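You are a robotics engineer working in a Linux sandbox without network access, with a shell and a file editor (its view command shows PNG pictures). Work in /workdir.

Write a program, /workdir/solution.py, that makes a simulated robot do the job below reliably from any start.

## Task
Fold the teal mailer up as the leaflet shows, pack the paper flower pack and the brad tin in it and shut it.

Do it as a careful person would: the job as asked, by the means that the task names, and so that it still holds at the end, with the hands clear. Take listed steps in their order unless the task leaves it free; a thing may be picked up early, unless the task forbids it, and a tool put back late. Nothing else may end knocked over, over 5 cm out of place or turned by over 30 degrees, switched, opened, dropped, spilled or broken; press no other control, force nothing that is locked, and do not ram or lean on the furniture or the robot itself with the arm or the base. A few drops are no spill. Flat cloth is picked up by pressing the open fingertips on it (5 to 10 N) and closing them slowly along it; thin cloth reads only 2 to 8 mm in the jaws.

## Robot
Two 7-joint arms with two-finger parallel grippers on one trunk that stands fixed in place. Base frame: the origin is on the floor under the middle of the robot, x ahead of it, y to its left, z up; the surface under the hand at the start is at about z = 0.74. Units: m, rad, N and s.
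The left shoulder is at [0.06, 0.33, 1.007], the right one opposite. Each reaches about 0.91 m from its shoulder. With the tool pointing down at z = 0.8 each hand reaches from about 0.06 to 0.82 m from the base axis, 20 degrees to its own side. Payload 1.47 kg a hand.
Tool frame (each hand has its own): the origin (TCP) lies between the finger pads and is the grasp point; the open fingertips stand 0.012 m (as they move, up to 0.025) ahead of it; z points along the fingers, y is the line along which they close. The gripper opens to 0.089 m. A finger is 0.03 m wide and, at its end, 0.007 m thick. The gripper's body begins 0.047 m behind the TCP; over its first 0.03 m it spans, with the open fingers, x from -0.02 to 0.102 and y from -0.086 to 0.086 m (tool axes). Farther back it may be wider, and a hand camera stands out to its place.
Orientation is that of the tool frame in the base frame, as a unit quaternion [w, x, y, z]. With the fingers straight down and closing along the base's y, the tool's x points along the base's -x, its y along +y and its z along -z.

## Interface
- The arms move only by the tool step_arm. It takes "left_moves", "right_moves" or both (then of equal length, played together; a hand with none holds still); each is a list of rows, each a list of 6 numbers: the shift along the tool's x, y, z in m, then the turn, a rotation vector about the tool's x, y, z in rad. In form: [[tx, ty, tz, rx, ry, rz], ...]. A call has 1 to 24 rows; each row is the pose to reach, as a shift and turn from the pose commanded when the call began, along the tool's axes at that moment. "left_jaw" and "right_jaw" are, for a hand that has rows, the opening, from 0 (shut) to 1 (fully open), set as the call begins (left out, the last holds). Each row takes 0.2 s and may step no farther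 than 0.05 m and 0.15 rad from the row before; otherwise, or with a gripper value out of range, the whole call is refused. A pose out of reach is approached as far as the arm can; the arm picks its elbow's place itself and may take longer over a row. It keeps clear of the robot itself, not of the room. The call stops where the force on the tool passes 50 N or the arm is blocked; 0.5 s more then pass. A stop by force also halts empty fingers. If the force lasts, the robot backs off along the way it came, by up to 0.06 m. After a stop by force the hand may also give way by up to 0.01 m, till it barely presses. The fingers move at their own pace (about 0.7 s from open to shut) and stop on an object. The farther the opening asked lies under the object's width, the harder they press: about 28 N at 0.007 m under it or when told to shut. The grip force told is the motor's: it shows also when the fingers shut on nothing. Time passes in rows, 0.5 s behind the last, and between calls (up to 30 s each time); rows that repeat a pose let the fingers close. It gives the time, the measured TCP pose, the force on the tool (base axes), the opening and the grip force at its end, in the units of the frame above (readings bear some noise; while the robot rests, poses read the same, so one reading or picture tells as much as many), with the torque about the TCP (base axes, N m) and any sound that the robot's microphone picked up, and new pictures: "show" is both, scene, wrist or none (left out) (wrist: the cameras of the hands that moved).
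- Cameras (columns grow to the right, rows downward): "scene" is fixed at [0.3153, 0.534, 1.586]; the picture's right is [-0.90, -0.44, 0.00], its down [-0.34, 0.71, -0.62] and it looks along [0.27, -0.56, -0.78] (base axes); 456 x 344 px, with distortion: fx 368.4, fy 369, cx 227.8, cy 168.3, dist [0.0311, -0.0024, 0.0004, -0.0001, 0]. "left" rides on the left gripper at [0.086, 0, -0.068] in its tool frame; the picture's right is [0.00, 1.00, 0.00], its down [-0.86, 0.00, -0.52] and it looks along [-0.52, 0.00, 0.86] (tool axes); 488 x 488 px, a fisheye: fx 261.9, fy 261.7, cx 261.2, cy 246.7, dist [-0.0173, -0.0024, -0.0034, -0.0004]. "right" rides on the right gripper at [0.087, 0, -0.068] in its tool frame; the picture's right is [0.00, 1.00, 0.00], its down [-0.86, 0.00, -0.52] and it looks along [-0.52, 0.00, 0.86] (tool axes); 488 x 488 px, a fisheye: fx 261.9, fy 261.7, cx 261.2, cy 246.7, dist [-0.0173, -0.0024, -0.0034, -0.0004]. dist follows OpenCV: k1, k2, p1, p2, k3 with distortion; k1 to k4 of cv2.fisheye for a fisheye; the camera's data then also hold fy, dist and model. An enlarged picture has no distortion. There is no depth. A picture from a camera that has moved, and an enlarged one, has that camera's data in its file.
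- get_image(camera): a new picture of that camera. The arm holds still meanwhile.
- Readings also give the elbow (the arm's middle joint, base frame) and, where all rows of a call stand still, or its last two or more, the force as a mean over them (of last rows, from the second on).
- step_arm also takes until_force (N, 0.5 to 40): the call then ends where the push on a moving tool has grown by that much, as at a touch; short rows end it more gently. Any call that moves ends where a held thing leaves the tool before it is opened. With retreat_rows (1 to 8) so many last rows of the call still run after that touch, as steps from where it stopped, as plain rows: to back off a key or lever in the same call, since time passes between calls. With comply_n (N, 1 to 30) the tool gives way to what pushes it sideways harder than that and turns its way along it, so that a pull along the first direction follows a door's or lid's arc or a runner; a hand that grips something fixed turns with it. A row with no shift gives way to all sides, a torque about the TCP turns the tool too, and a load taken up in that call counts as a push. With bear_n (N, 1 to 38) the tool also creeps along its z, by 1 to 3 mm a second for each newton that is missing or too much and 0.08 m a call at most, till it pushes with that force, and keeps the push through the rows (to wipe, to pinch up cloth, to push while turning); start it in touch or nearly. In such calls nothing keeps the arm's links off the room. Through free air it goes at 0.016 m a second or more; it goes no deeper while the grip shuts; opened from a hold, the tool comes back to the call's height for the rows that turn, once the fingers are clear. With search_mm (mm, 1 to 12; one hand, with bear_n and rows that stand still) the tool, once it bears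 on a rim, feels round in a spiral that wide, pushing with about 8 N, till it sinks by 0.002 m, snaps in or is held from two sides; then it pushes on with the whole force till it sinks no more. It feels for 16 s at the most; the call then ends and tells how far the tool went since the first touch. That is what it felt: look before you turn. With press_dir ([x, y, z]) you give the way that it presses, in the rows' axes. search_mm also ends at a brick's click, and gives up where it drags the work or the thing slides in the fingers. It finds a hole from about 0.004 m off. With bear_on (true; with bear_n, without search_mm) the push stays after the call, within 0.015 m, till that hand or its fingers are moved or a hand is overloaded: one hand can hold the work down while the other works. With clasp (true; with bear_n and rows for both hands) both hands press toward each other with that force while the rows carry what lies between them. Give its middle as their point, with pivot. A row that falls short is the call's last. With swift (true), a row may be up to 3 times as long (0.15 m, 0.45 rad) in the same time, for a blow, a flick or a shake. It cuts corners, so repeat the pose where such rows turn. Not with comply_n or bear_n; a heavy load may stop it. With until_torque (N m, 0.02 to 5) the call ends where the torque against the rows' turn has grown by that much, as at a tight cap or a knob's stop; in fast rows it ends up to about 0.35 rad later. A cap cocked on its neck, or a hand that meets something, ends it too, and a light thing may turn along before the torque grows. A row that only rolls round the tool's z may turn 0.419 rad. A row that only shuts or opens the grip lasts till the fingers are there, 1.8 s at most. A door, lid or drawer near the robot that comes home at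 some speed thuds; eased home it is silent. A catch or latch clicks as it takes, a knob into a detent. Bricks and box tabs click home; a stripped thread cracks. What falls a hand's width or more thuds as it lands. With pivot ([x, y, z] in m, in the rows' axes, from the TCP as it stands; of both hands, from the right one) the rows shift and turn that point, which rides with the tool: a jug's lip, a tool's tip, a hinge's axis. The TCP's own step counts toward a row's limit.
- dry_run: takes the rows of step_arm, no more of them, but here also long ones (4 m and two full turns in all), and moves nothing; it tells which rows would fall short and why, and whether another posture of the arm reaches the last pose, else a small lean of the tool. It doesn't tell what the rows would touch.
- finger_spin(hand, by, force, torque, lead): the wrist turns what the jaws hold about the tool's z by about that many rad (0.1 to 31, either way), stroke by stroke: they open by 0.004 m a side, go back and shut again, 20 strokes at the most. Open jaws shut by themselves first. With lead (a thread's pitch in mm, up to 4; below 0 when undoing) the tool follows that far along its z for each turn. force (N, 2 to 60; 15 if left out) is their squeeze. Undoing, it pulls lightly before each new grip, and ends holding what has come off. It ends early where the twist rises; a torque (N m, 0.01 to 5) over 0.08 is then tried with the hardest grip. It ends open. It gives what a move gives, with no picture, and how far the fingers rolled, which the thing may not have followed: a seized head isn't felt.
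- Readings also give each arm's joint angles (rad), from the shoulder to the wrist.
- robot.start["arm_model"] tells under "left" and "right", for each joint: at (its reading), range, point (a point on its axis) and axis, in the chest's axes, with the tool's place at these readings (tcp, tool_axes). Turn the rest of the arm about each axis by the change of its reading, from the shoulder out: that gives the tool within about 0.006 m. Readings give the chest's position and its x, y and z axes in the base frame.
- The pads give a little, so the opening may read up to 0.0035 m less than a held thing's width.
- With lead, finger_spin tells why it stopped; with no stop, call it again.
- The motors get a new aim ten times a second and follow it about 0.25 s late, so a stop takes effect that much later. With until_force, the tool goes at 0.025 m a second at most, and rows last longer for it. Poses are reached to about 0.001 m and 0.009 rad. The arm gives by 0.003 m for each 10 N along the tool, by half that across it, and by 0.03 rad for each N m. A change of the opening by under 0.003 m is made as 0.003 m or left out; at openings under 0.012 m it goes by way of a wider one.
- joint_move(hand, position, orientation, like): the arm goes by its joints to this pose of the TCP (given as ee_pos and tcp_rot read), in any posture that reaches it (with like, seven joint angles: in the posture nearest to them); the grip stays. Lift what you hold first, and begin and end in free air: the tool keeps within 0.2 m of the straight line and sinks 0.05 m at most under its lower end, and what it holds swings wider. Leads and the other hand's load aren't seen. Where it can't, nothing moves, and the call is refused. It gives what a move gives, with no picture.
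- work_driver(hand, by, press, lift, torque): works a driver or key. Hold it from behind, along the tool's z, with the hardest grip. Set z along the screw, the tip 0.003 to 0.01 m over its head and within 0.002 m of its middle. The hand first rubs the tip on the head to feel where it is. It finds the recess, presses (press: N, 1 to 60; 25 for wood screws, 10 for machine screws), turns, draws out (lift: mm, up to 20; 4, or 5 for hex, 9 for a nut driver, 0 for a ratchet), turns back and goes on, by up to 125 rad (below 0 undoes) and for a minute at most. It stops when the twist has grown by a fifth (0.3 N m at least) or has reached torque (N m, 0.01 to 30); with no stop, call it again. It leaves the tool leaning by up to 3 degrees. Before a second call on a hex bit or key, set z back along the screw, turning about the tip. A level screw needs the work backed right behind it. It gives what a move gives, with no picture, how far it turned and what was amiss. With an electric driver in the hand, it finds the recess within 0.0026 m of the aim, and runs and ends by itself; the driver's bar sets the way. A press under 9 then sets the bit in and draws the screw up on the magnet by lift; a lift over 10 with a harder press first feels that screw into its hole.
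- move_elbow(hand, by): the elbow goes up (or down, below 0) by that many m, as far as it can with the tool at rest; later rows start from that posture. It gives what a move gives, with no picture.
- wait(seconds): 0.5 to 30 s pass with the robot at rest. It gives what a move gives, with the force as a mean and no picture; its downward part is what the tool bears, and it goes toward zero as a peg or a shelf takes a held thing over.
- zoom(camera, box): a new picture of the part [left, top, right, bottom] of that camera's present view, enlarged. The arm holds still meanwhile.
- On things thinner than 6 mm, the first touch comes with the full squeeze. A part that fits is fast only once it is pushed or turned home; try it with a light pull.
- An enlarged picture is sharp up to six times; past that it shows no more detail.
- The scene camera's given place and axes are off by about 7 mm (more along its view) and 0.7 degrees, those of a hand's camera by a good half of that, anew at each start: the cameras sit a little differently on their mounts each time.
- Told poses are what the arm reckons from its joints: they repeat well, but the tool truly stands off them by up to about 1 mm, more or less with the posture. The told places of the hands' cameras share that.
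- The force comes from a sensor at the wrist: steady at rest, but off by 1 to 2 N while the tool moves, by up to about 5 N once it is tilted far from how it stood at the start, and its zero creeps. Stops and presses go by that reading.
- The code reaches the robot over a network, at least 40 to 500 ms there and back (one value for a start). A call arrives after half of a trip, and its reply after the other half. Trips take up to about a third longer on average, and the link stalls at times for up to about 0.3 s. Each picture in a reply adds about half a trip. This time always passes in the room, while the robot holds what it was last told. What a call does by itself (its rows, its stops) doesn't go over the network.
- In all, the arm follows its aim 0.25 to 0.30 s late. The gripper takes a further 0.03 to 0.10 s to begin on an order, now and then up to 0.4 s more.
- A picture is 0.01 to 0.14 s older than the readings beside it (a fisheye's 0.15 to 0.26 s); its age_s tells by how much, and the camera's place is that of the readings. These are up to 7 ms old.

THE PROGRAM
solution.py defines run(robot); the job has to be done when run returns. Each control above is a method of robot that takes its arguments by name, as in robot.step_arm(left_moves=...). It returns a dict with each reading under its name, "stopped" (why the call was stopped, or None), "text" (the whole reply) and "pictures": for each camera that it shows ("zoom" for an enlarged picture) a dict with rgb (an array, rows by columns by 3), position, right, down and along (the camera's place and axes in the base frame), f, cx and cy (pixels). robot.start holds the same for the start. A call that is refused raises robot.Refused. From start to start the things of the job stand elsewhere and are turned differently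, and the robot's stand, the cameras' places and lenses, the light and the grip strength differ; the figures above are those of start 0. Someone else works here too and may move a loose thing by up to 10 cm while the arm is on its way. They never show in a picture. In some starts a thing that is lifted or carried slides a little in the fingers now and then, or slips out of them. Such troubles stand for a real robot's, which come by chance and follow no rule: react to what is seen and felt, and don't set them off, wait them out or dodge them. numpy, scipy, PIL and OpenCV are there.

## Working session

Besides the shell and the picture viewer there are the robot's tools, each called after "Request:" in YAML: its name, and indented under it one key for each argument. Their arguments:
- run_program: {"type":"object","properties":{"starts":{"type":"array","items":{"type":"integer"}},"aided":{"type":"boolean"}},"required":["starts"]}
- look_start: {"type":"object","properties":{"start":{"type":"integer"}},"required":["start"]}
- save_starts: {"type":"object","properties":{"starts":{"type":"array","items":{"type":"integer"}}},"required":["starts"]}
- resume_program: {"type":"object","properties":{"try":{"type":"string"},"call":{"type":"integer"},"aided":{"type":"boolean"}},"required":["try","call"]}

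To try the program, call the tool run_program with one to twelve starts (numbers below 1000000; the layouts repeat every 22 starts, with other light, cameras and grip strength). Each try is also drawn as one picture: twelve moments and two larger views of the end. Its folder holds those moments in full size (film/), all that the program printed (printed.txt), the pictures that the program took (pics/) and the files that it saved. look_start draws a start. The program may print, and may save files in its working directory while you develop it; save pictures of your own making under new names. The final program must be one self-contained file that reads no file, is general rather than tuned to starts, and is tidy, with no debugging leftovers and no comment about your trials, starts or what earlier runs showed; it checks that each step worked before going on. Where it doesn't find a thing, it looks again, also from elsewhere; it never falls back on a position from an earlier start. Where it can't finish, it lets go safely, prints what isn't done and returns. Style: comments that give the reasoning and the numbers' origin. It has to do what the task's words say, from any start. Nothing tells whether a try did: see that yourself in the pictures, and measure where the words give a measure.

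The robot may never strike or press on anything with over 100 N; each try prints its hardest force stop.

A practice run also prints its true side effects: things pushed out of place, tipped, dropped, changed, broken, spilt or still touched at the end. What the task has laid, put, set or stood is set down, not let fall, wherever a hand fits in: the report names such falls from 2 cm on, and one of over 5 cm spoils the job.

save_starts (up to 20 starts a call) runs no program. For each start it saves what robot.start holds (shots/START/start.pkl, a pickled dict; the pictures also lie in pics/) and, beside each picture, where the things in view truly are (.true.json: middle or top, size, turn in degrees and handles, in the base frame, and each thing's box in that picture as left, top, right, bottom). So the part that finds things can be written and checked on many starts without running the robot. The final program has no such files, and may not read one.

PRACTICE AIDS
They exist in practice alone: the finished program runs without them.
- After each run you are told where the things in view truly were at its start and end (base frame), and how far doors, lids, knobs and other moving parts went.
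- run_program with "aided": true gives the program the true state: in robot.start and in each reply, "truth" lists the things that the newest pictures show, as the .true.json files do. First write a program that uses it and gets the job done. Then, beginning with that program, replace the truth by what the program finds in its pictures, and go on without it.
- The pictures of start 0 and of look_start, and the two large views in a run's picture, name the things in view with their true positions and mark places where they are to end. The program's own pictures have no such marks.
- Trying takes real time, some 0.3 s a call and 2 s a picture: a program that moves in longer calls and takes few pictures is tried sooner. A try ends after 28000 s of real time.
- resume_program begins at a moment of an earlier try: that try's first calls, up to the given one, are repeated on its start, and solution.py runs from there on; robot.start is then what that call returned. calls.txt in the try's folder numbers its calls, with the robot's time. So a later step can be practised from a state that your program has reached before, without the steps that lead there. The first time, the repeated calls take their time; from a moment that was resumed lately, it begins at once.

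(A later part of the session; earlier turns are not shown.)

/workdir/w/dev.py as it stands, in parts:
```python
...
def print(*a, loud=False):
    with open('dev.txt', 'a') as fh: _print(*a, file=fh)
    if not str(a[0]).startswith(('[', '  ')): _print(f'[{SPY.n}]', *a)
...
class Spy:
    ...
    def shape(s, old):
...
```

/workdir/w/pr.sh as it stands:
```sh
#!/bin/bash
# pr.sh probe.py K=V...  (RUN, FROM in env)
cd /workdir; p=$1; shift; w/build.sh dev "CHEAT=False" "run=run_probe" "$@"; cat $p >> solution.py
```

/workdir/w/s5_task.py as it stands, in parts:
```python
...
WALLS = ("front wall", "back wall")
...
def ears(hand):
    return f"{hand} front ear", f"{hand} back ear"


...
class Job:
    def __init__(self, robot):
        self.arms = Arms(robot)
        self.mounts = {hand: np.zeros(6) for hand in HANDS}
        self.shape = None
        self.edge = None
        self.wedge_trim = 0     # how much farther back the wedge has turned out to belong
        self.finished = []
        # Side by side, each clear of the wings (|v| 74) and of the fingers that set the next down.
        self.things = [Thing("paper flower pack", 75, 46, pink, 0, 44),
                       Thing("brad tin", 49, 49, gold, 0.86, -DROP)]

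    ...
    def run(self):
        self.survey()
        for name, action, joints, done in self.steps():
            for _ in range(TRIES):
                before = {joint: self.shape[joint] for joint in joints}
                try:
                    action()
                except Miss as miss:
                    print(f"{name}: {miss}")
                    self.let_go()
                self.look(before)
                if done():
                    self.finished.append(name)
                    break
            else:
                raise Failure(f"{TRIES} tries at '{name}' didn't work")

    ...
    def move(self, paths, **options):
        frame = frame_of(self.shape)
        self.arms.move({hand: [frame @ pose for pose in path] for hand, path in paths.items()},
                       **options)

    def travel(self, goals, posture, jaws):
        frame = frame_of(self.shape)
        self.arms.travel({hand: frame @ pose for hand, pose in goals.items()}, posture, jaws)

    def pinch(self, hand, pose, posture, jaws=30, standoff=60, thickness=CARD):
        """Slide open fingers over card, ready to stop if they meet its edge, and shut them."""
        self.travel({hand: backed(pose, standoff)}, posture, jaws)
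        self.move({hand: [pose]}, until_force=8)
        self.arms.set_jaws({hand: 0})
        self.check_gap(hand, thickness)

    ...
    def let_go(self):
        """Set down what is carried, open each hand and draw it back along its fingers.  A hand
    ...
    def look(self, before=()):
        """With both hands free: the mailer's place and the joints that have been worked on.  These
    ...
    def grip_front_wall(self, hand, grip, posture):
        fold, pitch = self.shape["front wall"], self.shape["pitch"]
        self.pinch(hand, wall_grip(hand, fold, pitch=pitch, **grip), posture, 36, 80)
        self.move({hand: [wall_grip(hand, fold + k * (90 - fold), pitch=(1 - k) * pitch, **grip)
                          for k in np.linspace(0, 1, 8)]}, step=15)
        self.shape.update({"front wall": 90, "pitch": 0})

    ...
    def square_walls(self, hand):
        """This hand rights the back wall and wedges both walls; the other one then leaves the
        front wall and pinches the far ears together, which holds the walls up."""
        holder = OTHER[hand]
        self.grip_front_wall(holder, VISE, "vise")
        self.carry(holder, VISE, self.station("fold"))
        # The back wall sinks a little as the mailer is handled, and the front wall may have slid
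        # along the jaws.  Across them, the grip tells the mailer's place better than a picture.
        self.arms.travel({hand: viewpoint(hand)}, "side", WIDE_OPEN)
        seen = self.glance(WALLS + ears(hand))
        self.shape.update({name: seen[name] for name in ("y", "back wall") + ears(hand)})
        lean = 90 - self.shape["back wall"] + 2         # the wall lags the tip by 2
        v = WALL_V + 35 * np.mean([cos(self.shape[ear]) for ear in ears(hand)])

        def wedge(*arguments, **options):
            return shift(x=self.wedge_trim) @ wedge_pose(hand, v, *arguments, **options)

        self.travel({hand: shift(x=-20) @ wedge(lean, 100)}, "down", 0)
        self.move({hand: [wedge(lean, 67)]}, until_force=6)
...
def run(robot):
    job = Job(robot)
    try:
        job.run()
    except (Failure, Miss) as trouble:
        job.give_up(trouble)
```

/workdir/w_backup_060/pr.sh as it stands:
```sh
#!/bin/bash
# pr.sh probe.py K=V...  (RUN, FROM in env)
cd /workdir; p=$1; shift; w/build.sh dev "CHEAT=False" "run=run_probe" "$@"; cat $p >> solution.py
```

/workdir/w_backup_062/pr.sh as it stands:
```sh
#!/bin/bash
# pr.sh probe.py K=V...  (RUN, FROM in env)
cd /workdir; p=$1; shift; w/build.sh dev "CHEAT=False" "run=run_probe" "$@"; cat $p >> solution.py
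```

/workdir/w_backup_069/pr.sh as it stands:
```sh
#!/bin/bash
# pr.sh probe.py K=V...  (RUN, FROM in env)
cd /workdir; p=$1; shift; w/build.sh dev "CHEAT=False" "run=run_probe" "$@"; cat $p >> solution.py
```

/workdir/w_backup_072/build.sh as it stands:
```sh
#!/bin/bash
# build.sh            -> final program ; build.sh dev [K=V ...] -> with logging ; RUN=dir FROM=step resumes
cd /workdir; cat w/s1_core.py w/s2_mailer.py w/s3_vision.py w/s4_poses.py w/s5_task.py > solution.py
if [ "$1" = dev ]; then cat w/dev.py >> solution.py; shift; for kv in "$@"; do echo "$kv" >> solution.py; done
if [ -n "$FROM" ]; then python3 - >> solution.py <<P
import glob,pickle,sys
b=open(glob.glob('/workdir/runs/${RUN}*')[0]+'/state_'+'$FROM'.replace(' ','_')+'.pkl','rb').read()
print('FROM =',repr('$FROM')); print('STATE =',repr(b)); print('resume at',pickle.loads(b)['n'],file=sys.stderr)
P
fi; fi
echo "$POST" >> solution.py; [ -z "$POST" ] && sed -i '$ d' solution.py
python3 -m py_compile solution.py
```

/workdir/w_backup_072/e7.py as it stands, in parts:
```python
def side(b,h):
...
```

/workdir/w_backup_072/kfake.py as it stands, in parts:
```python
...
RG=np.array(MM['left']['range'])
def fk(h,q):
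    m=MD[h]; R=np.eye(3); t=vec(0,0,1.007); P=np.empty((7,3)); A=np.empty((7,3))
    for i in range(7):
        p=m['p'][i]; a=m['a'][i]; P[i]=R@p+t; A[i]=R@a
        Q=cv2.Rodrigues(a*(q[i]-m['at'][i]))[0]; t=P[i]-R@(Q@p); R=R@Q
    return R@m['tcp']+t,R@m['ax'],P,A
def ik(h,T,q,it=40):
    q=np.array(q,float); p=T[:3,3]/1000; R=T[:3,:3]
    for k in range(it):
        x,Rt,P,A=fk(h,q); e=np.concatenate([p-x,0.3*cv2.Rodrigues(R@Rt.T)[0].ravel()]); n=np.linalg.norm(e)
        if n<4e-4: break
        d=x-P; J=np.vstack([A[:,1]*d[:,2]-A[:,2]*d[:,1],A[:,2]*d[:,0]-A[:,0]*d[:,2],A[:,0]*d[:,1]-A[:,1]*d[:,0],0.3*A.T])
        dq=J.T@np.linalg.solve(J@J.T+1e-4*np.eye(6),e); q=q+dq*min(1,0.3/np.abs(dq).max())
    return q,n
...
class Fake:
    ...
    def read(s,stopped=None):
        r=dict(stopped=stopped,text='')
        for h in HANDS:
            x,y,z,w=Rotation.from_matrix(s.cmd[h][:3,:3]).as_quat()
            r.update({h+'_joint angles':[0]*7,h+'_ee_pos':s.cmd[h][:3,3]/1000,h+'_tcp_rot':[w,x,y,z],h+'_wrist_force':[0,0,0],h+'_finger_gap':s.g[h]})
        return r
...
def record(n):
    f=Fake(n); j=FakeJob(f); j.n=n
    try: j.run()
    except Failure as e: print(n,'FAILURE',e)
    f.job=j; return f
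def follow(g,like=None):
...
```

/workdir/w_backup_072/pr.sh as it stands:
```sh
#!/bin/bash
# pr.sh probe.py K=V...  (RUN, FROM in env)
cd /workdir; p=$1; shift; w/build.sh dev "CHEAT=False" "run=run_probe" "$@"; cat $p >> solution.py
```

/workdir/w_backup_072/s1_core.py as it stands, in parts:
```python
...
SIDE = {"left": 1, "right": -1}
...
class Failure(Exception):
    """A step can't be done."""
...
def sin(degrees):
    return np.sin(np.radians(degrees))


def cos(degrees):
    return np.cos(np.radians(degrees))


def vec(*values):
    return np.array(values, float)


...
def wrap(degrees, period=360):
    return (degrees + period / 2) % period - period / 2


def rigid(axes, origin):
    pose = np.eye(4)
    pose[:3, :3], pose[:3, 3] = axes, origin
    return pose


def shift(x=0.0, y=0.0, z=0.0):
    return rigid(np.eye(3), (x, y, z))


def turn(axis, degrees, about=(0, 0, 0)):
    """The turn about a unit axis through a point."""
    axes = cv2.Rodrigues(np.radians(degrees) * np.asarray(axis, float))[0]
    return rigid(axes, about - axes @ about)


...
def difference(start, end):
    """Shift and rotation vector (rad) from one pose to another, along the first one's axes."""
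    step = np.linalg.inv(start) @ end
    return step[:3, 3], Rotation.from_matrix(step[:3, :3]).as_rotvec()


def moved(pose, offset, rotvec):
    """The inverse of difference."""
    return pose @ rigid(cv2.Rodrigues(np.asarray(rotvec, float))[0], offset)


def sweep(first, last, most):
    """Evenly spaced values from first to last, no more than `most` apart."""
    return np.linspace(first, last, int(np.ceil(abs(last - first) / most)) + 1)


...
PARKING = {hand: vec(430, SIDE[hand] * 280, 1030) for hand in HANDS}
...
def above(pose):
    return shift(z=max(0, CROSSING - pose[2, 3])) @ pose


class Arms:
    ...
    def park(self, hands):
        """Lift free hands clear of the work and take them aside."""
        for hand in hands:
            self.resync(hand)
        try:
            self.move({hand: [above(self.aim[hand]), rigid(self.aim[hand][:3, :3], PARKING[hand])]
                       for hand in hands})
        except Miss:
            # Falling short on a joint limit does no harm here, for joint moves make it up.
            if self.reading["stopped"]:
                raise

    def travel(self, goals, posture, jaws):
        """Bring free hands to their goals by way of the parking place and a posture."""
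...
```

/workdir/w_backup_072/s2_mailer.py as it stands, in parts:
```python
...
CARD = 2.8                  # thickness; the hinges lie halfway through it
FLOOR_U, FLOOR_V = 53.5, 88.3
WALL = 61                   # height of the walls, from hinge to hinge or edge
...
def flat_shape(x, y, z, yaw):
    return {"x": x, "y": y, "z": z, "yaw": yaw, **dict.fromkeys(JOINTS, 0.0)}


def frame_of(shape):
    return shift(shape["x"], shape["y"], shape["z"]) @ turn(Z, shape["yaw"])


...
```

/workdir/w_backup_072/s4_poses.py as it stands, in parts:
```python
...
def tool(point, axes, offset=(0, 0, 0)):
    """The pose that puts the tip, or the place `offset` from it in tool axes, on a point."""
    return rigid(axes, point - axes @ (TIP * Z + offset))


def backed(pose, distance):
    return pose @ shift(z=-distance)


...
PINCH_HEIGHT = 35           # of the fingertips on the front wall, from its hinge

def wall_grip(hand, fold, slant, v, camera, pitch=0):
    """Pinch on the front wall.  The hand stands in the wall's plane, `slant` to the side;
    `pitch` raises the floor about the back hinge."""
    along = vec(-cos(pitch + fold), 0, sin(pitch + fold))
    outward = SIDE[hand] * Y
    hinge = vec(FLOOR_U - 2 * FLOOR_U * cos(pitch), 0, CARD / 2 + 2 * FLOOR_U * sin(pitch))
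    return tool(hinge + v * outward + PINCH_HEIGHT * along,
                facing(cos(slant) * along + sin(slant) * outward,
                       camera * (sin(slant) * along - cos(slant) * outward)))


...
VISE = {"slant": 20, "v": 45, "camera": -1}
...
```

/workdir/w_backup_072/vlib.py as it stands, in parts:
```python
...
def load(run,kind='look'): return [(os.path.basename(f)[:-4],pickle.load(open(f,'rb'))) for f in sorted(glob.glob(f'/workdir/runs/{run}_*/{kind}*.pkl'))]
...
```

```bash
cd /workdir; cat > w/kvise.py <<'P'
import sys; A=sys.argv; sys.argv=['x']
exec(open('/workdir/w/kfake.py').read().split("if __name__")[0])
def dense(ps):
    out=[ps[0]]
    for T in ps[1:]:
        d,r=difference(out[-1],T); n=int(max(np.linalg.norm(r)/.08,np.linalg.norm(d)/25))+1; S=out[-1]
        out+=[moved(S,d*k/n,r*k/n) for k in range(1,n+1)]
    return out
def traj(h,q,grip,x,y,yaw,fold,end=70):
    F=frame_of(flat_shape(x,y,740,yaw)); G=frame_of(flat_shape(max(x,495) if abs(y)<30 else 500,0,740,0))
    p,R=fk(h,q)[:2]; P=F@wall_grip(h,fold,**grip); B=backed(P,80); E=G@wall_grip(h,end,**grip); EB=backed(E,70)
    ps=[rigid(R,1000*p),above(B),B,P]+[F@wall_grip(h,f,**grip) for f in sweep(fold,90,10)]+[G@wall_grip(h,f,**grip) for f in sweep(90,end,10)]+[EB,above(EB),rigid(EB[:3,:3],PARKING[h])]
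    out=[]
    for T in dense(ps):
        q,e=ik(h,T,q,12); out.append(np.r_[q,e,fk(h,q)[2][3]])
    return np.array(out)
def posture(h,grip,q3,flip):
    T=wall_grip(h,80,**grip); T=rigid(T[:3,:3],PARKING[h]); best=None
    for q5 in (-2.6,-1.5,0,1.5,2.6):
      for q7 in (-2,0,2):
        q=vec(.2-.7*q3,-.3-.4*abs(q3),q3,2.2,q5,-1 if flip else 1.2,q7)
        for _ in range(6):
            q[2]=q3; q,e=ik(h,T,q,10)
        q=wrap(q,2*np.pi)
        if e<1e-3 and (q[5]<0)==flip and q[3]>0 and abs(q[2]-q3)<.15 and q[1]<.5: return q
CASES=[(510,0,0,58,70),(495,0,0,58,70),(510,0,0,66,90),(516,20,4,55,70),(516,-20,-4,55,70),(516,20,-4,55,70),(516,-20,4,55,70)]
def score(h,q,grip,cases=CASES):
    Q=np.vstack([traj(h,q,grip,*c) for c in cases]); q=Q[:,:7]; m=np.minimum(q-RG[:,0],RG[:,1]-q).min(0)
    return m.min(),m.argmin()+1,np.abs(q[:,5]).min(),np.abs(Q[:,9]).max(),Q[:,7].max(),q.min(0),q.max(0)
if len(A)==1:
  for slant in (0,10,20,35,50):
    for flip in (True,False):
        for q3 in (.8,.4,0,-.4,-.8,-1.2):
            g=dict(VISE,slant=slant); q=posture('left',g,q3,flip)
            if q is None: continue
            s=score('left',q,g,CASES[:5])
            if s[0]>-.1: print(slant,flip,q3,q,'margin %.2f j%d q6 %.2f ely %.2f err %.4f'%s[:5],'q5',s[5][4].round(2),s[6][4].round(2),'q7',s[5][6].round(2),s[6][6].round(2))
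P
time python3 w/kvise.py
```

```text
0 True -0.4 [ 0.54  0.01 -0.39  1.82  3.12 -1.14 -1.41] margin -0.06 j5 q6 0.49 ely 0.33 err 0.0002 q5 1.66 3.12 q7 -1.41 0.86
0 False 0.8 [-0.69 -0.66  0.66  2.36  0.44  1.19  1.33] margin 0.51 j4 q6 0.01 ely 0.21 err 0.0002 q5 0.4 1.29 q7 1.27 1.91
0 False 0.4 [-0.33 -0.55  0.39  2.37  0.22  1.11  1.52] margin 0.46 j4 q6 0.01 ely 0.46 err 0.0002 q5 -0.41 0.45 q7 1.52 2.48
10 False 0.8 [-0.89 -0.71  0.71  2.35  0.68  1.31  1.1 ] margin 0.44 j4 q6 0.56 ely 0.18 err 0.0004 q5 0.66 2.02 q7 0.95 1.48
20 False 0.8 [-1.32 -0.9   0.85  2.31  1.    1.65  0.81] margin 0.31 j4 q6 1.08 ely 0.14 err 0.0004 q5 0.98 2.31 q7 0.66 1.24
20 False 0.4 [-0.48 -0.52  0.34  2.38  0.58  1.21  1.17] margin 0.13 j3 q6 0.01 ely 0.51 err 0.0006 q5 -0.16 2.47 q7 -0.75 2.04
20 False -0.4 [ 0.36 -0.53 -0.36  2.41  0.19  1.06  1.5 ] margin 0.18 j4 q6 0.00 ely 0.58 err 0.0004 q5 -0.92 1.91 q7 0.54 2.77
35 True -1.2 [ 1.74 -0.92 -1.26  1.9   2.72 -1.14 -1.1 ] margin 0.24 j1 q6 0.02 ely 0.56 err 0.0003 q5 0.33 2.77 q7 -1.1 1.3
35 False 0.8 [-1.46 -0.8   0.88  2.31  1.11  1.8   0.69] margin 0.20 j4 q6 1.20 ely 0.14 err 0.0000 q5 1.08 2.57 q7 0.51 0.99
35 False 0.4 [-0.63 -0.45  0.33  2.36  0.79  1.36  0.95] margin 0.21 j6 q6 0.05 ely 0.56 err 0.0003 q5 0.29 2.76 q7 -1.08 1.32
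35 False 0 [-0.19 -0.43 -0.03  2.38  0.66  1.24  1.06] margin 0.24 j5 q6 0.03 ely 0.59 err 0.0004 q5 0.6 2.81 q7 -0.86 1.27
35 False -0.4 [ 0.27 -0.48 -0.41  2.4   0.49  1.14  1.21] margin 0.15 j4 q6 0.01 ely 0.49 err 0.0002 q5 0.22 2.54 q7 -0.45 1.38
35 False -0.8 [ 0.66 -0.62 -0.73  2.42  0.25  1.05  1.41] margin 0.11 j4 q6 0.00 ely 0.51 err 0.0003 q5 -0.04 0.99 q7 1.02 1.63
50 True -1.2 [ 1.73 -1.16 -1.26  1.9   2.75 -1.12 -1.18] margin 0.27 j5 q6 0.01 ely 0.60 err 0.0000 q5 2.36 2.79 q7 -1.25 -0.91
50 False 0.8 [-1.18 -0.42  0.69  2.33  1.03  1.66  0.71] margin 0.24 j4 q6 0.43 ely 0.46 err 0.0004 q5 0.5 2.4 q7 -0.21 1.03
50 False 0.4 [-0.76 -0.33  0.35  2.35  0.94  1.52  0.78] margin 0.26 j4 q6 0.29 ely 0.46 err 0.0004 q5 0.5 2.36 q7 -0.72 1.03
50 False 0 [-0.33 -0.31 -0.03  2.36  0.86  1.42  0.85] margin 0.28 j4 q6 0.61 ely 0.33 err 0.0001 q5 0.8 2.33 q7 -0.56 1.0
50 False -0.4 [ 0.14 -0.36 -0.44  2.38  0.76  1.32  0.94] margin 0.29 j4 q6 0.56 ely 0.38 err 0.0001 q5 0.72 2.33 q7 -0.47 1.08
50 False -0.8 [ 0.62 -0.52 -0.84  2.4   0.56  1.17  1.1 ] margin 0.21 j4 q6 0.01 ely 0.61 err 0.0004 q5 0.41 2.3 q7 -0.86 1.35
50 False -1.2 [ 1.28 -1.45 -1.17  2.41 -0.52  1.15  2.01] margin 0.23 j4 q6 0.00 ely 0.62 err 0.0002 q5 -1.4 -0.45 q7 1.61 2.4
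real	0m6.934s
user	0m7.069s
sys	0m0.044s
```

```bash
cd /workdir; cat > w/kvise2.py <<'P'
import sys; sys.argv=['x','lib']
exec(open('/workdir/w/kvise.py').read())
def swivels(h,T,q0):
    "walk the self-motion"
    out=[]
    for sgn in (1,-1):
        q=ik(h,T,q0)[0]
        for k in range(60):
            x,Rt,P,A=fk(h,q); d=x-P; J=np.vstack([np.cross(A,d).T,.3*A.T]); n=np.linalg.svd(J)[2][-1]
            if k==0: n=n*sgn*np.sign(n[0]); 
            else: n=n*np.sign(n@last)
            last=n; q=ik(h,T,q+.1*n)[0]
            if k%3==0: out.append(q.copy())
    return out
def back_to_park(h,q,grip):
    F=frame_of(flat_shape(503,0,740,0)); P=F@wall_grip(h,58,**grip); B=backed(P,80)
    for T in dense([P,B,above(B),rigid(B[:3,:3],PARKING[h])]): q,e=ik(h,T,q,12)
    return q
if __name__=='__main__':
  res=[]
  for slant in (0,5,10,15,20,30):
    g=dict(VISE,slant=slant); T=frame_of(flat_shape(503,0,740,0))@wall_grip('left',58,**g)
    for q in swivels('left',T,vec(.3,.25,.25,2.3,-2.7,-.1,-1.5)):
        for alt in (0,1):
            p=q.copy()
            if alt: p[4]+=np.pi; p[5]*=-1; p[6]+=np.pi
            p=wrap(p,2*np.pi); p,e=ik('left',T,p)
            if abs(p[5])<.25 or (np.minimum(p-RG[:,0],RG[:,1]-p)).min()<.2: continue
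            q0=back_to_park('left',p,g); s=score('left',q0,g,CASES[:5]); el=fk('left',p)[2][3]
            if s[0]>.15 and s[2]>.2: print(slant,q0,'pinch',p,'el',el,'margin %.2f j%d q6 %.2f ely %.2f err %.4f'%s[:5])
P
time python3 w/kvise2.py
```

```text
0 [ 2.33  0.48 -2.47  2.21 -2.65 -0.8  -1.94] pinch [ 1.87  0.79 -1.28  2.19 -2.14 -0.4  -1.61] el [0.04 0.11 1.2 ] margin 0.26 j6 q6 0.28 ely 0.24 err 0.0000
0 [ 2.18  0.55 -2.4   2.23 -2.5  -0.85 -2.08] pinch [ 1.91  0.88 -1.37  2.23 -1.94 -0.47 -1.78] el [0.03 0.09 1.19] margin 0.22 j6 q6 0.33 ely 0.21 err 0.0000
0 [ 2.04  0.63 -2.35  2.25 -2.37 -0.91 -2.21] pinch [ 1.94  1.02 -1.45  2.26 -1.77 -0.6  -1.89] el [0.02 0.08 1.16] margin 0.17 j6 q6 0.45 ely 0.19 err 0.0002
0 [ 2.53  0.99 -2.48  2.67  0.77  0.86  1.15] pinch [ 2.3   1.09 -1.29  2.46  1.51  0.47  1.47] el [-0.08  0.1   1.13] margin 0.33 j1 q6 0.31 ely 0.18 err 0.0004
0 [ 2.42  1.06 -2.42  2.66  0.88  0.94  1.07] pinch [ 2.35  1.28 -1.36  2.46  1.61  0.66  1.46] el [-0.1   0.09  1.08] margin 0.39 j1 q6 0.54 ely 0.16 err 0.0003
0 [ 2.29  1.16 -2.36  2.64  1.    1.06  0.98] pinch [ 2.39  1.49 -1.41  2.46  1.69  0.85  1.48] el [-0.12  0.09  1.02] margin 0.43 j1 q6 0.77 ely 0.14 err 0.0003
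0 [ 2.15  1.3  -2.33  2.62  1.12  1.21  0.9 ] pinch [ 2.42  1.7  -1.46  2.47  1.77  1.04  1.51] el [-0.12  0.1   0.96] margin 0.30 j2 q6 0.98 ely 0.14 err 0.0003
0 [ 2.45  0.44 -2.53  2.2  -2.74 -0.77 -1.84] pinch [ 1.84  0.75 -1.23  2.17 -2.27 -0.37 -1.48] el [0.05 0.11 1.21] margin 0.24 j5 q6 0.27 ely 0.26 err 0.0000
5 [ 2.07  0.57 -2.41  2.27 -2.33 -0.92 -2.31] pinch [ 1.92  0.83 -1.41  2.41 -1.53 -0.48 -2.26] el [0.03 0.1  1.2 ] margin 0.17 j6 q6 0.32 ely 0.22 err 0.0003
5 [ 2.52  0.96 -2.53  2.67  0.85  0.89  1.05] pinch [ 2.3   1.1  -1.31  2.48  1.73  0.51  1.26] el [-0.08  0.1   1.13] margin 0.31 j1 q6 0.37 ely 0.19 err 0.0004
5 [ 2.39  1.04 -2.46  2.65  0.96  0.99  0.96] pinch [ 2.36  1.31 -1.37  2.49  1.79  0.71  1.31] el [-0.11  0.09  1.07] margin 0.37 j1 q6 0.62 ely 0.16 err 0.0003
5 [ 2.24  1.16 -2.39  2.64  1.08  1.14  0.88] pinch [ 2.4   1.52 -1.42  2.51  1.85  0.9   1.36] el [-0.12  0.09  1.01] margin 0.41 j1 q6 0.84 ely 0.14 err 0.0003
5 [ 2.08  1.29 -2.35  2.62  1.19  1.31  0.81] pinch [ 2.43  1.74 -1.46  2.52  1.91  1.09  1.42] el [-0.12  0.1   0.95] margin 0.26 j2 q6 1.04 ely 0.14 err 0.0003
10 [ 2.04  0.52 -2.43  2.29 -2.25 -0.97 -2.43] pinch [ 1.91  0.86 -1.42  2.52 -1.21 -0.61 -2.6 ] el [0.03 0.1  1.19] margin 0.17 j6 q6 0.36 ely 0.25 err 0.0003
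10 [ 2.52  0.94 -2.58  2.67  0.91  0.93  0.95] pinch [ 2.31  1.11 -1.33  2.51  1.91  0.57  1.08] el [-0.08  0.1   1.13] margin 0.28 j1 q6 0.42 ely 0.20 err 0.0004
10 [ 2.36  1.02 -2.49  2.65  1.02  1.05  0.87] pinch [ 2.36  1.31 -1.38  2.53  1.94  0.76  1.17] el [-0.11  0.09  1.07] margin 0.35 j1 q6 0.68 ely 0.17 err 0.0003
10 [ 2.2   1.13 -2.42  2.64  1.14  1.21  0.8 ] pinch [ 2.4   1.52 -1.42  2.55  1.98  0.94  1.25] el [-0.12  0.09  1.01] margin 0.39 j4 q6 0.89 ely 0.15 err 0.0003
10 [ 2.03  1.27 -2.38  2.62  1.24  1.38  0.73] pinch [ 2.43  1.74 -1.45  2.57  2.04  1.12  1.33] el [-0.13  0.1   0.95] margin 0.25 j2 q6 1.08 ely 0.15 err 0.0003
15 [ 2.59  0.87 -2.67  2.67  0.91  0.93  0.91] pinch [ 2.27  1.   -1.33  2.53  2.06  0.56  0.86] el [-0.06  0.1   1.15] margin 0.21 j1 q6 0.30 ely 0.22 err 0.0001
15 [ 2.42  0.94 -2.57  2.65  1.02  1.05  0.83] pinch [ 2.32  1.2  -1.38  2.56  2.07  0.73  0.98] el [-0.09  0.09  1.1 ] margin 0.31 j1 q6 0.62 ely 0.18 err 0.0004
15 [ 2.24  1.04 -2.48  2.64  1.14  1.2   0.75] pinch [ 2.37  1.41 -1.41  2.58  2.09  0.9   1.08] el [-0.11  0.09  1.05] margin 0.35 j4 q6 0.86 ely 0.16 err 0.0003
15 [ 2.05  1.17 -2.41  2.62  1.24  1.38  0.69] pinch [ 2.41  1.62 -1.43  2.6   2.13  1.08  1.19] el [-0.12  0.1   0.98] margin 0.36 j4 q6 1.04 ely 0.15 err 0.0003
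20 [ 2.56  0.84 -2.71  2.66  0.97  0.99  0.81] pinch [ 2.25  0.98 -1.35  2.56  2.18  0.64  0.7 ] el [-0.06  0.1   1.16] margin 0.20 j1 q6 0.34 ely 0.23 err 0.0001
20 [ 2.37  0.91 -2.6   2.64  1.08  1.12  0.74] pinch [ 2.3   1.18 -1.39  2.59  2.19  0.8   0.83] el [-0.08  0.09  1.11] margin 0.32 j4 q6 0.70 ely 0.18 err 0.0000
20 [ 2.18  1.01 -2.49  2.63  1.19  1.28  0.67] pinch [ 2.35  1.39 -1.41  2.61  2.21  0.96  0.96] el [-0.11  0.09  1.05] margin 0.32 j4 q6 0.92 ely 0.15 err 0.0004
20 [ 1.98  1.15 -2.42  2.62  1.29  1.48  0.61] pinch [ 2.39  1.6  -1.42  2.64  2.25  1.13  1.08] el [-0.12  0.09  0.99] margin 0.31 j4 q6 1.09 ely 0.14 err 0.0004
30 [ 2.47  0.76 -2.75  2.63  1.08  1.15  0.64] pinch [ 2.15  0.86 -1.37  2.62  2.34  0.81  0.4 ] el [-0.02  0.11  1.19] margin 0.26 j1 q6 0.50 ely 0.24 err 0.0004
30 [ 2.26  0.83 -2.62  2.62  1.17  1.29  0.58] pinch [ 2.21  1.07 -1.4   2.65  2.35  0.95  0.55] el [-0.05  0.09  1.14] margin 0.27 j4 q6 0.87 ely 0.19 err 0.0000
30 [ 2.04  0.94 -2.5   2.6   1.26  1.46  0.52] pinch [ 2.25  1.28 -1.41  2.67  2.38  1.09  0.69] el [-0.08  0.08  1.08] margin 0.24 j4 q6 1.05 ely 0.15 err 0.0000
30 [ 1.82  1.09 -2.41  2.59  1.37  1.68  0.47] pinch [ 2.3   1.49 -1.4   2.69  2.43  1.23  0.83] el [-0.1   0.08  1.02] margin 0.22 j4 q6 1.18 ely 0.12 err 0.0000
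30 [ 1.59  1.28 -2.36  2.58  1.48  1.94  0.44] pinch [ 2.34  1.7  -1.38  2.72  2.51  1.36  0.98] el [-0.1   0.09  0.96] margin 0.19 j4 q6 1.30 ely 0.13 err 0.0000
real	0m27.026s
user	0m27.199s
sys	0m0.020s
```

```bash
cd /workdir; for d in runs/073_* runs/076_*; do echo $d; grep -E 'fold_side>square_walls R' $d/log.txt | sed -n '2,3p' | cut -d' ' -f1,4- | cut -c1-150; done
```

```text
runs/073_start1111
311 R[9. -84.2 48.9] F[-1.7 -0.2 11.9] g0.0 e8.3 || M(497,1,0,t0) RBE=93 LBE=90 RFE=91 LFE=90 FW=90 BW=88 lid=2
324 R[-13.7 -166.2 117.1] F[-0.6 -0.3 0.4] g0.0 e0.7 || M(496,1,0,t0) LBE=90 RFE=89 LFE=90 FW=91 BW=88 lid=2
runs/073_start2001
264 R[8.8 -82.9 49.2] F[-3. -0.5 12.4] g0.0 e8.7 || M(497,1,0,t0) RBE=96 BW=87 lid=2 LFE=89 RFE=93 FW=90 LBE=91
277 R[-14.2 -165.6 116.6] F[0.1 -0.6 0.] g0.0 e1.2 || M(496,3,0,t0) BW=87 lid=2 LFE=90 RFE=90 FW=90 LBE=90
runs/073_start2002
277 R[-13.4 -164.5 116.7] F[-0.3 0.7 -0.3] g0.0 e0.6 || M(497,0,0,t0) LFE=90 RFE=88 FW=90 BW=88 lid=2 LBE=90
runs/073_start2003
244 R[7.4 -85.6 50.2] F[-1.4 0.9 3.6] g0.0 e2.4 || M(509,0,1,t0) LFE=90 RFE=90 FW=90 LBE=89 RBE=94 BW=89 lid=2
245 R[9.2 -83. 48.9] F[-2.3 2. 12.3] g0.0 e8.5 || M(509,0,1,t0) LFE=90 RFE=94 FW=90 LBE=89 RBE=97 BW=88 lid=2
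runs/073_start2004
274 R[8.4 -85.1 51.8] F[-3.9 0. 7.5] g0.0 e4.1 || M(495,0,0,t0) LFE=90 LBE=92 FW=89 BW=87 RFE=90 lid=2 RBE=93
275 R[8.3 -82.7 49.4] F[-5.1 0.8 12.8] g0.0 e8.9 || M(495,0,0,t0) LFE=90 LBE=92 FW=90 BW=88 RFE=90 lid=2 RBE=96
runs/073_start202
249 R[7.8 -81. 49.4] F[-3.9 0.8 13.5] g0.0 e8.8 || M(507,-1,0,t0) LFE=90 FW=90 LBE=93 RFE=92 BW=87 RBE=98 lid=2
262 R[-13.8 -163.9 116.8] F[-0.2 0. 0.4] g0.0 e0.7 || M(508,0,0,t0) LFE=90 FW=90 LBE=90 RFE=90 BW=87 lid=2
runs/073_start303
294 R[7.9 -84. 50.9] F[-2.5 0.4 4.6] g0.0 e3.2 || M(497,1,0,t0) LFE=90 LBE=91 RFE=90 FW=89 BW=88 RBE=93 lid=2
295 R[9.3 -81.9 49.5] F[-2.2 0.7 11.9] g0.0 e9.1 || M(497,1,0,t0) LFE=90 LBE=91 RFE=93 FW=90 BW=87 RBE=96 lid=2
runs/073_start707
274 R[9.1 -87. 49.8] F[0.8 -0.8 3.6] g0.0 e2.2 || M(513,1,1,t0) RFE=91 FW=89 LFE=90 RBE=91 BW=86 lid=2 LBE=91
275 R[10.4 -85.3 49.5] F[1.4 -0.9 12.1] g0.0 e9.0 || M(512,1,1,t0) RFE=95 FW=90 LFE=89 RBE=92 BW=83 lid=2 LBE=91
runs/076_start2005
runs/076_start2006
251 R[10.2 -84.6 49.7] F[-0.7 -0.1 13.6] g0.0 e9.3 || M(511,2,1,t0) LFE=89 FW=90 RFE=92 LBE=91 RBE=90 BW=86 lid=2
264 R[-13.4 -166.8 117.1] F[0. -0.1 1.] g0.0 e0.5 || M(510,3,0,t0) LFE=90 FW=90 RFE=89 LBE=90 BW=86 lid=2
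runs/076_start2007
264 R[8.4 -82.8 49.5] F[-1.4 0.2 10.4] g0.0 e6.9 || M(496,1,0,t0) LBE=91 RFE=92 LFE=90 BW=88 FW=90 lid=2 RBE=96
265 R[9.1 -82.4 49.4] F[-1.1 0.4 12.3] g0.0 e8.8 || M(496,1,1,t0) LBE=91 RFE=94 LFE=90 BW=88 FW=90 lid=2 RBE=97
runs/076_start707
247 R[9.9 -83.8 49.3] F[2.1 -1. 9.7] g0.0 e8.8 || M(510,1,1,t0) RFE=92 FW=90 LFE=90 RBE=93 BW=86 lid=2 LBE=88
260 R[-13.2 -165.7 116.9] F[0.3 -1.2 0.] g0.0 e0.2 || M(508,3,0,t0) RFE=90 FW=91 LFE=90 BW=86 lid=2 LBE=90
```

```bash
cd /workdir; cat > w/t_wx.py <<'P'
import glob,pickle,sys,numpy as np
for pat in sys.argv[1:]:
  for d in sorted(glob.glob(f'/workdir/runs/{pat}*')):
    L=[pickle.load(open(f,'rb')) for f in sorted(glob.glob(d+'/look*.pkl'))]
    L=[l for l in L if l['kind']=='wall' and l['true']]
    for a,b in zip(L,L[1:]):
        if 'right front ear' in a['joints']:
            print(d[-14:], 'grip %.1f seen %+.1f true %+.1f | yaw seen %+.1f true %+.1f | y seen %+.1f true %+.1f | BW %.1f'%(a['before']['x'],a['after']['x']-a['before']['x'],a['true']['x']-a['before']['x'],a['after']['yaw'],a['true']['yaw'],a['after']['y'],a['true']['y'],b['true']['back wall']))
P
python3 w/t_wx.py 073 076
```

```text
/073_start1111 grip 495.0 seen +0.5 true -1.0 | yaw seen -0.8 true +0.0 | y seen +1.1 true +0.0 | BW 88.3
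/073_start2001 grip 495.0 seen +1.3 true +1.0 | yaw seen -0.5 true +0.0 | y seen +2.5 true +1.0 | BW 86.9
/073_start2002 grip 495.0 seen +0.7 true +0.0 | yaw seen -0.9 true +0.0 | y seen +0.0 true +0.0 | BW 88.2
/073_start2003 grip 508.0 seen +1.0 true +1.0 | yaw seen -0.3 true +0.3 | y seen +1.8 true -1.0 | BW 88.1
/073_start2004 grip 495.0 seen +1.7 true +0.0 | yaw seen -0.7 true +0.0 | y seen +1.0 true +0.0 | BW 88.2
s/073_start202 grip 507.0 seen +0.7 true +0.0 | yaw seen -0.8 true +0.0 | y seen +0.0 true -1.0 | BW 87.3
s/073_start303 grip 495.0 seen +1.6 true +2.0 | yaw seen -0.3 true +0.0 | y seen +0.8 true +1.0 | BW 86.9
s/073_start707 grip 508.0 seen +4.8 true +4.0 | yaw seen +0.6 true +1.0 | y seen +2.7 true +1.0 | BW 82.8
/076_start2005 grip 509.0 seen +2.3 true +1.0 | yaw seen +0.5 true +1.0 | y seen +2.0 true +1.0 | BW 86.4
/076_start2006 grip 508.0 seen +3.5 true +2.0 | yaw seen -0.2 true +0.3 | y seen +2.8 true +1.0 | BW 85.5
/076_start2007 grip 495.0 seen +1.6 true +1.0 | yaw seen -0.4 true +0.0 | y seen +1.9 true +1.0 | BW 87.5
s/076_start707 grip 508.0 seen +2.5 true +2.0 | yaw seen -0.1 true +0.0 | y seen +1.8 true +0.0 | BW 86.2
```

```bash
cd /workdir; python3 - <<'P'
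p='w/s5_task.py'; s=open(p).read()
def rep(old,new,n=1):
    global s
    assert s.count(old)==n,(old,s.count(old)); s=s.replace(old,new)
rep('''    def pinch(self, hand, pose, posture, jaws=30, standoff=60, thickness=CARD):
        """Slide open fingers over card, ready to stop if they meet its edge, and shut them."""
        self.travel({hand: backed(pose, standoff)}, posture, jaws)
''','''    def pinch(self, hand, pose, posture, jaws=30, standoff=60, thickness=CARD, swung=shift()):
        """Slide open fingers over card, ready to stop if they meet its edge, and shut them."""
        self.travel({hand: swung @ backed(pose, standoff)}, posture, jaws)
''')
rep('''        self.pinch(hand, wall_grip(hand, fold, pitch=pitch, **grip), posture, 36, 80)
''','''        # Drawn back in line with the leaning wall, the arm would have both its shoulder and its
        # wrist straight, where it may flip.  So it comes from above and turns in about the edge.
        swung = turn(Y, (90 - fold - pitch) * (grip is VISE), on_front_wall(fold, pitch, WALL))
        self.pinch(hand, wall_grip(hand, fold, pitch=pitch, **grip), posture, 36, 80, swung=swung)
''')
rep('''        # The back wall sinks a little as the mailer is handled, and the front wall may have slid
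        # along the jaws.  Across them, the grip tells the mailer's place better than a picture.
''','''        # The back wall sinks a little as the mailer is handled, and the front wall may have slid
        # in the jaws.
''')
rep('''for name in ("y", "back wall") + ears(hand)})''','''for name in ("x", "y", "back wall") + ears(hand)})''')
rep('''        self.wedge_trim = 0     # how much farther back the wedge has turned out to belong
''','''        self.wedge_trim = -1.5  # in x, for a wall midway in its range; corrected after a miss
''')
open(p,'w').write(s)

p='w/s4_poses.py'; s=open(p).read()
rep('''def wall_grip(hand, fold, slant, v, camera, pitch=0):
    """Pinch on the front wall.  The hand stands in the wall's plane, `slant` to the side;
    `pitch` raises the floor about the back hinge."""
    along = vec(-cos(pitch + fold), 0, sin(pitch + fold))
    outward = SIDE[hand] * Y
    hinge = vec(FLOOR_U - 2 * FLOOR_U * cos(pitch), 0, CARD / 2 + 2 * FLOOR_U * sin(pitch))
    return tool(hinge + v * outward + PINCH_HEIGHT * along,
''','''def on_front_wall(fold, pitch, height):
    """A point on the wall's middle line; `pitch` raises the floor about the back hinge."""
    hinge = vec(FLOOR_U - 2 * FLOOR_U * cos(pitch), 0, CARD / 2 + 2 * FLOOR_U * sin(pitch))
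    return hinge + height * vec(-cos(pitch + fold), 0, sin(pitch + fold))


def wall_grip(hand, fold, slant, v, camera, pitch=0):
    """Pinch on the front wall.  The hand stands in the wall's plane, `slant` to the side."""
    along = on_front_wall(fold, pitch, 1) - on_front_wall(fold, pitch, 0)
    outward = SIDE[hand] * Y
    return tool(on_front_wall(fold, pitch, PINCH_HEIGHT) + v * outward,
''')
open(p,'w').write(s)

p='w/s1_core.py'; s=open(p).read()
rep('''        try:
            self.move({hand: [above(self.aim[hand]), rigid(self.aim[hand][:3, :3], PARKING[hand])]
                       for hand in hands})
        except Miss:
            # Falling short on a joint limit does no harm here, for joint moves make it up.
            if self.reading["stopped"]:
                raise
''','''        if not self._reaches({hand: [above(self.aim[hand]),
                                     rigid(self.aim[hand][:3, :3], PARKING[hand])]
                              for hand in hands}):
            for hand in hands:
                self._rise(hand)

    def _reaches(self, paths):
        """Whether the hands get through their paths without running into a joint's limit."""
        try:
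            self.move(paths)
        except Miss:
            if self.reading["stopped"]:
                raise
            return False
        return True

    def _rise(self, hand):
        """Once a hand is up, joint moves take it on from any posture.  If the wrist's last joint,
        which rolls the tool, is at its limit before that, it is eased back."""
        model = self.robot.start["arm_model"][hand]
        sense = np.sign(np.dot(model["axis"][6], model["tool_axes"][2]))
        for roll in (0, 0.3, 0.3, 0.3):
            roll *= -sense * np.sign(self.reading[hand + "_joint angles"][6])
            eased = moved(self.aim[hand], 0 * Z, roll * Z)
            if self._reaches({hand: [eased, above(eased)]}):
                return
        raise Failure(f"the {hand} arm can't rise from the work")
''')
open(p,'w').write(s)
p='w/s5_task.py'; s=open(p).read()
rep('''        except Miss as miss:
            print(f"parking: {miss}")
''','''        except (Miss, Failure) as trouble:
            print(f"parking: {trouble}")
''')
open(p,'w').write(s)
P
w/build.sh dev; awk 'length>100' w/s[1-5]*.py
cat > w/ksing.py <<'P'
import sys; A=sys.argv[1:]; sys.argv=['x']
exec(open('/workdir/w/kfake.py').read().split("if __name__")[0])
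best={}
for n in map(int,A):
    f=record(n)
    for g in f.segs:
        if g['name']=='start': continue
        Q=follow(g)
        for q,w in zip(Q,g['where']):
            for kind,v in (('q2q6',np.hypot(q[1],q[5])),('q5q6',np.hypot(np.cos(q[4]),q[5])),('q2q3',np.hypot(q[1],np.cos(q[2]))),('lim',np.minimum(q[:7]-RG[:,0],RG[:,1]-q[:7]).min()+.1)):
                k=(g['name'],w.split('>')[0] if not w.startswith('pack') else w.split('>')[1],kind)
                if v<best.get(k,(.3,))[0]: best[k]=(v,n,g['hand'],w[-50:],q[:7].copy())
for k in sorted(best): print(k,'%.2f'%best[k][0],*best[k][1:])
P
python3 w/ksing.py 0 1 3 5 9 10
```

```text
('down', 'fold_side', 'lim') 0.21 0 right fold_side>square_walls [ 0.43  0.56 -0.07  1.64  0.3   1.23 -2.95]
('down', 'park', 'lim') 0.26 9 right packed>park>_reaches [ 0.36 -0.51 -0.18  2.37 -0.14  1.1  -2.89]
('down', 'travel', 'lim') 0.15 0 left travel>park>_reaches [ 0.34 -0.14 -0.21  1.98  0.01  1.56 -3.01]
('fork', 'raise_front_wall', 'lim') 0.29 5 left raise_front_wall>travel>travel [ 0.79 -0.88  0.01  2.97 -0.94  0.67 -0.12]
('roll', 'travel', 'lim') 0.14 0 left travel>park>_reaches [ 0.71  0.2  -0.68  1.67 -3.02 -1.32  0.01]
('wing', 'tuck_flap', 'lim') 0.22 9 right tuck_flap>leave_wing [ 0.43  0.21  0.46  2.8  -2.25  1.35  2.93]
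('wing', 'tuck_flap', 'q2q6') 0.29 0 right tuck_flap>lower_lid [-0.32  0.07  0.79  2.39 -0.09  0.28  0.04]
```

```bash
cd /workdir; for d in runs/076_*; do echo $d; grep -h ' wing tuck_flap' $d/q.txt | grep -v park | awk '{n=split($4,a,">"); $4=a[n-1]">"a[n]; $3=""; print}' | grep right | head -8; done; grep -h ' wing tuck_flap' runs/076_start707/q.txt | awk '{n=split($4,a,">"); $4=a[n-1]">"a[n]; $3=""; print}' | grep left;  grep -h ' swing raise' runs/076_start707/q.txt | awk '{n=split($4,a,">"); $4=a[n-1]">"a[n]; $3=""; print}'
```

```text
runs/076_start2005
485 right  travel>travel -0.60 0.21 0.89 2.01 0.33 0.87 -1.54 0.16 -0.35 1.29
486 right  lower_lid>pinch -0.49 0.35 0.84 2.05 0.24 0.70 -1.47 0.19 -0.36 1.27
487 right  pinch>set_jaws -0.49 0.35 0.84 2.05 0.24 0.70 -1.47 0.19 -0.36 1.27
488 right  tuck_flap>lower_lid 0.33 0.10 0.39 2.50 -2.06 0.72 2.58 0.13 -0.29 1.29
489 right  tuck_flap>lower_lid 0.47 0.36 0.42 2.60 -2.27 1.36 2.86 0.18 -0.24 1.26
490 right  tuck_flap>leave_wing 0.47 0.35 0.42 2.61 -2.27 1.35 2.86 0.18 -0.24 1.27
491 right  tuck_flap>leave_wing 0.45 -0.17 0.44 2.86 -2.16 1.06 2.79 0.05 -0.31 1.30
runs/076_start2006
459 right  travel>travel -0.59 0.20 0.88 2.02 0.34 0.86 -1.55 0.16 -0.35 1.29
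460 right  lower_lid>pinch -0.51 0.35 0.87 2.06 0.23 0.69 -1.47 0.19 -0.36 1.27
461 right  pinch>set_jaws -0.51 0.35 0.87 2.06 0.23 0.69 -1.47 0.19 -0.36 1.27
462 right  tuck_flap>lower_lid 0.32 0.10 0.40 2.50 -2.07 0.72 2.59 0.13 -0.29 1.29
463 right  tuck_flap>lower_lid 0.46 0.36 0.43 2.61 -2.28 1.36 2.86 0.18 -0.24 1.26
464 right  tuck_flap>leave_wing 0.45 0.35 0.43 2.62 -2.29 1.35 2.87 0.18 -0.25 1.27
465 right  tuck_flap>leave_wing 0.43 -0.17 0.45 2.86 -2.18 1.05 2.81 0.05 -0.31 1.30
runs/076_start2007
503 right  travel>travel -0.61 0.14 0.90 2.07 0.39 0.86 -1.56 0.14 -0.34 1.29
504 right  lower_lid>pinch -0.55 0.30 0.91 2.11 0.26 0.67 -1.47 0.18 -0.36 1.28
505 right  pinch>set_jaws -0.55 0.30 0.91 2.11 0.26 0.67 -1.46 0.18 -0.36 1.28
506 right  tuck_flap>lower_lid 0.15 0.08 0.61 2.54 -2.03 0.76 2.58 0.12 -0.29 1.29
507 right  tuck_flap>lower_lid 0.33 0.38 0.60 2.63 -2.24 1.44 2.83 0.19 -0.25 1.26
508 right  tuck_flap>leave_wing 0.32 0.37 0.60 2.64 -2.24 1.42 2.83 0.19 -0.26 1.26
509 right  tuck_flap>leave_wing 0.30 -0.21 0.64 2.88 -2.08 1.03 2.80 0.03 -0.31 1.30
runs/076_start707
455 right  travel>travel -0.59 0.21 0.88 2.01 0.33 0.87 -1.52 0.16 -0.35 1.29
456 right  lower_lid>pinch -0.48 0.34 0.84 2.05 0.24 0.70 -1.46 0.19 -0.36 1.27
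457 right  pinch>set_jaws -0.48 0.34 0.84 2.05 0.24 0.70 -1.46 0.19 -0.36 1.27
458 right  tuck_flap>lower_lid 0.32 0.10 0.41 2.51 -2.06 0.73 2.58 0.13 -0.29 1.29
459 right  tuck_flap>lower_lid 0.46 0.36 0.43 2.61 -2.28 1.37 2.86 0.18 -0.24 1.27
460 right  tuck_flap>leave_wing 0.46 0.35 0.43 2.62 -2.28 1.35 2.85 0.18 -0.25 1.27
461 right  tuck_flap>leave_wing 0.43 -0.17 0.46 2.86 -2.17 1.05 2.79 0.05 -0.31 1.30
449 left  travel>travel -0.61 0.17 0.88 2.04 0.36 0.87 -1.54 0.15 0.34 1.29
450 left  lower_lid>pinch -0.54 0.32 0.88 2.08 0.25 0.69 -1.46 0.19 0.36 1.27
451 left  pinch>set_jaws -0.54 0.32 0.88 2.08 0.25 0.69 -1.46 0.19 0.36 1.27
458 left  tuck_flap>lower_lid 0.20 0.09 0.53 2.52 -2.01 0.75 2.57 0.13 0.29 1.29
459 left  tuck_flap>lower_lid 0.37 0.38 0.54 2.61 -2.23 1.41 2.84 0.19 0.25 1.26
460 left  tuck_flap>leave_wing 0.37 0.38 0.54 2.61 -2.23 1.41 2.84 0.19 0.25 1.26
461 left  tuck_flap>leave_wing 0.37 0.38 0.54 2.61 -2.23 1.40 2.84 0.19 0.25 1.26
462 left  travel>park 0.37 0.38 0.54 2.61 -2.23 1.40 2.84 0.19 0.25 1.26
463 left  _cp_logged>_change_post 0.37 0.38 0.54 2.61 -2.23 1.40 2.84 0.19 0.25 1.26
464 left  _cp_logged>_change_post 0.37 0.38 0.54 2.61 -2.23 1.40 2.84 0.19 0.25 1.26
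465 left  _cp_logged>_change_post 0.37 0.38 0.54 2.61 -2.23 1.40 2.84 0.19 0.25 1.26
466 left  _cp_logged>_change_post 0.37 0.38 0.54 2.61 -2.23 1.41 2.84 0.19 0.25 1.26
467 left  _cp_logged>_change_post 0.37 0.38 0.54 2.61 -2.23 1.41 2.84 0.19 0.25 1.26
468 left  _cp_logged>_change_post 0.37 0.38 0.54 2.61 -2.23 1.41 2.84 0.19 0.25 1.26
469 left  _cp_logged>_change_post 0.37 0.38 0.54 2.61 -2.23 1.40 2.84 0.19 0.25 1.26
470 left  _cp_logged>_change_post 0.37 0.38 0.54 2.61 -2.23 1.41 2.84 0.19 0.25 1.26
471 left  travel>travel 0.37 0.38 0.54 2.61 -2.23 1.41 2.84 0.19 0.25 1.26
472 left  >tuck_flap 0.37 0.38 0.54 2.61 -2.23 1.41 2.84 0.19 0.25 1.26
473 left  tuck_flap>leave_wing 0.37 0.37 0.54 2.62 -2.23 1.40 2.83 0.19 0.25 1.26
474 left  tuck_flap>leave_wing 0.35 -0.19 0.57 2.86 -2.08 1.05 2.78 0.04 0.31 1.30
475 left  >tuck_flap 0.34 -0.07 0.56 2.45 -1.09 0.58 0.25 0.07 0.30 1.30
476 left  >tuck_flap 0.33 0.23 0.51 2.35 -1.49 0.60 0.55 0.16 0.27 1.28
477 left  >tuck_flap 0.20 -0.34 0.38 2.76 -1.20 0.28 0.16 0.01 0.32 1.30
108 left  travel>travel 1.41 -1.20 -1.93 2.94 0.16 0.15 -2.63 0.06 0.61 1.10
109 left  grip_front_w>pinch 1.80 -1.42 -2.03 2.84 0.15 -0.19 -2.64 0.17 0.60 1.03
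110 left  pinch>set_jaws 1.80 -1.43 -2.03 2.84 0.15 -0.19 -2.64 0.17 0.60 1.03
111 left  raise_back_w>grip_front_w 1.94 -1.13 -1.92 2.64 0.47 0.20 -2.20 0.20 0.57 1.12
112 left  raise_back_w>carry 1.95 -1.14 -1.91 2.64 0.47 0.18 -2.20 0.21 0.56 1.11
113 left  travel>park 1.95 -1.14 -1.91 2.64 0.47 0.19 -2.20 0.21 0.57 1.11
114 left  _cp_logged>_change_post 1.96 -1.14 -1.91 2.64 0.47 0.19 -2.20 0.21 0.57 1.11
115 left  _cp_logged>_change_post 1.96 -1.14 -1.91 2.64 0.47 0.19 -2.20 0.21 0.57 1.11
116 left  travel>travel 1.96 -1.14 -1.91 2.64 0.47 0.19 -2.20 0.21 0.57 1.11
117 left  raise_back_w>pin 1.96 -1.14 -1.91 2.64 0.47 0.19 -2.20 0.21 0.57 1.11
121 left  raise_back_w>swing 2.57 -1.21 -2.22 1.43 0.47 1.34 -0.89 0.32 0.45 1.08
122 left  raise_back_w>swing 2.82 -1.54 -2.26 0.81 0.46 1.63 -0.56 0.35 0.39 0.98
123 left  raise_back_w>swing 2.32 -0.95 -2.09 1.93 0.52 1.04 -1.26 0.27 0.48 1.16
126 left  raise_back_w>swing 1.96 -1.13 -1.91 2.63 0.51 0.20 -2.24 0.21 0.56 1.12
127 left  release_fron>carry 2.08 -1.11 -1.96 2.44 0.50 0.31 -2.20 0.23 0.54 1.12
128 left  raise_back_w>release_fron 1.96 -1.30 -1.92 2.60 0.37 0.01 -2.49 0.21 0.58 1.07
129 left  unpinch>set_jaws 1.96 -1.30 -1.92 2.60 0.37 0.01 -2.50 0.21 0.58 1.07
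130 left  release_fron>unpinch 1.70 -1.13 -1.85 2.67 0.39 0.23 -2.49 0.14 0.59 1.12
```

```bash
cd /workdir; cat > w/p_stuck.py <<'P'
def probe(job):
    job.arms.holding.add('left'); job.let_go(); job.look({k: job.shape[k] for k in WALLS})
    job.survey = lambda: None; job.run()
P
RUN=073_start707 FROM='right side wall locked' w/pr.sh w/p_stuck.py "UNTIL='right side wall locked'"
```

```text
resume at 249
```

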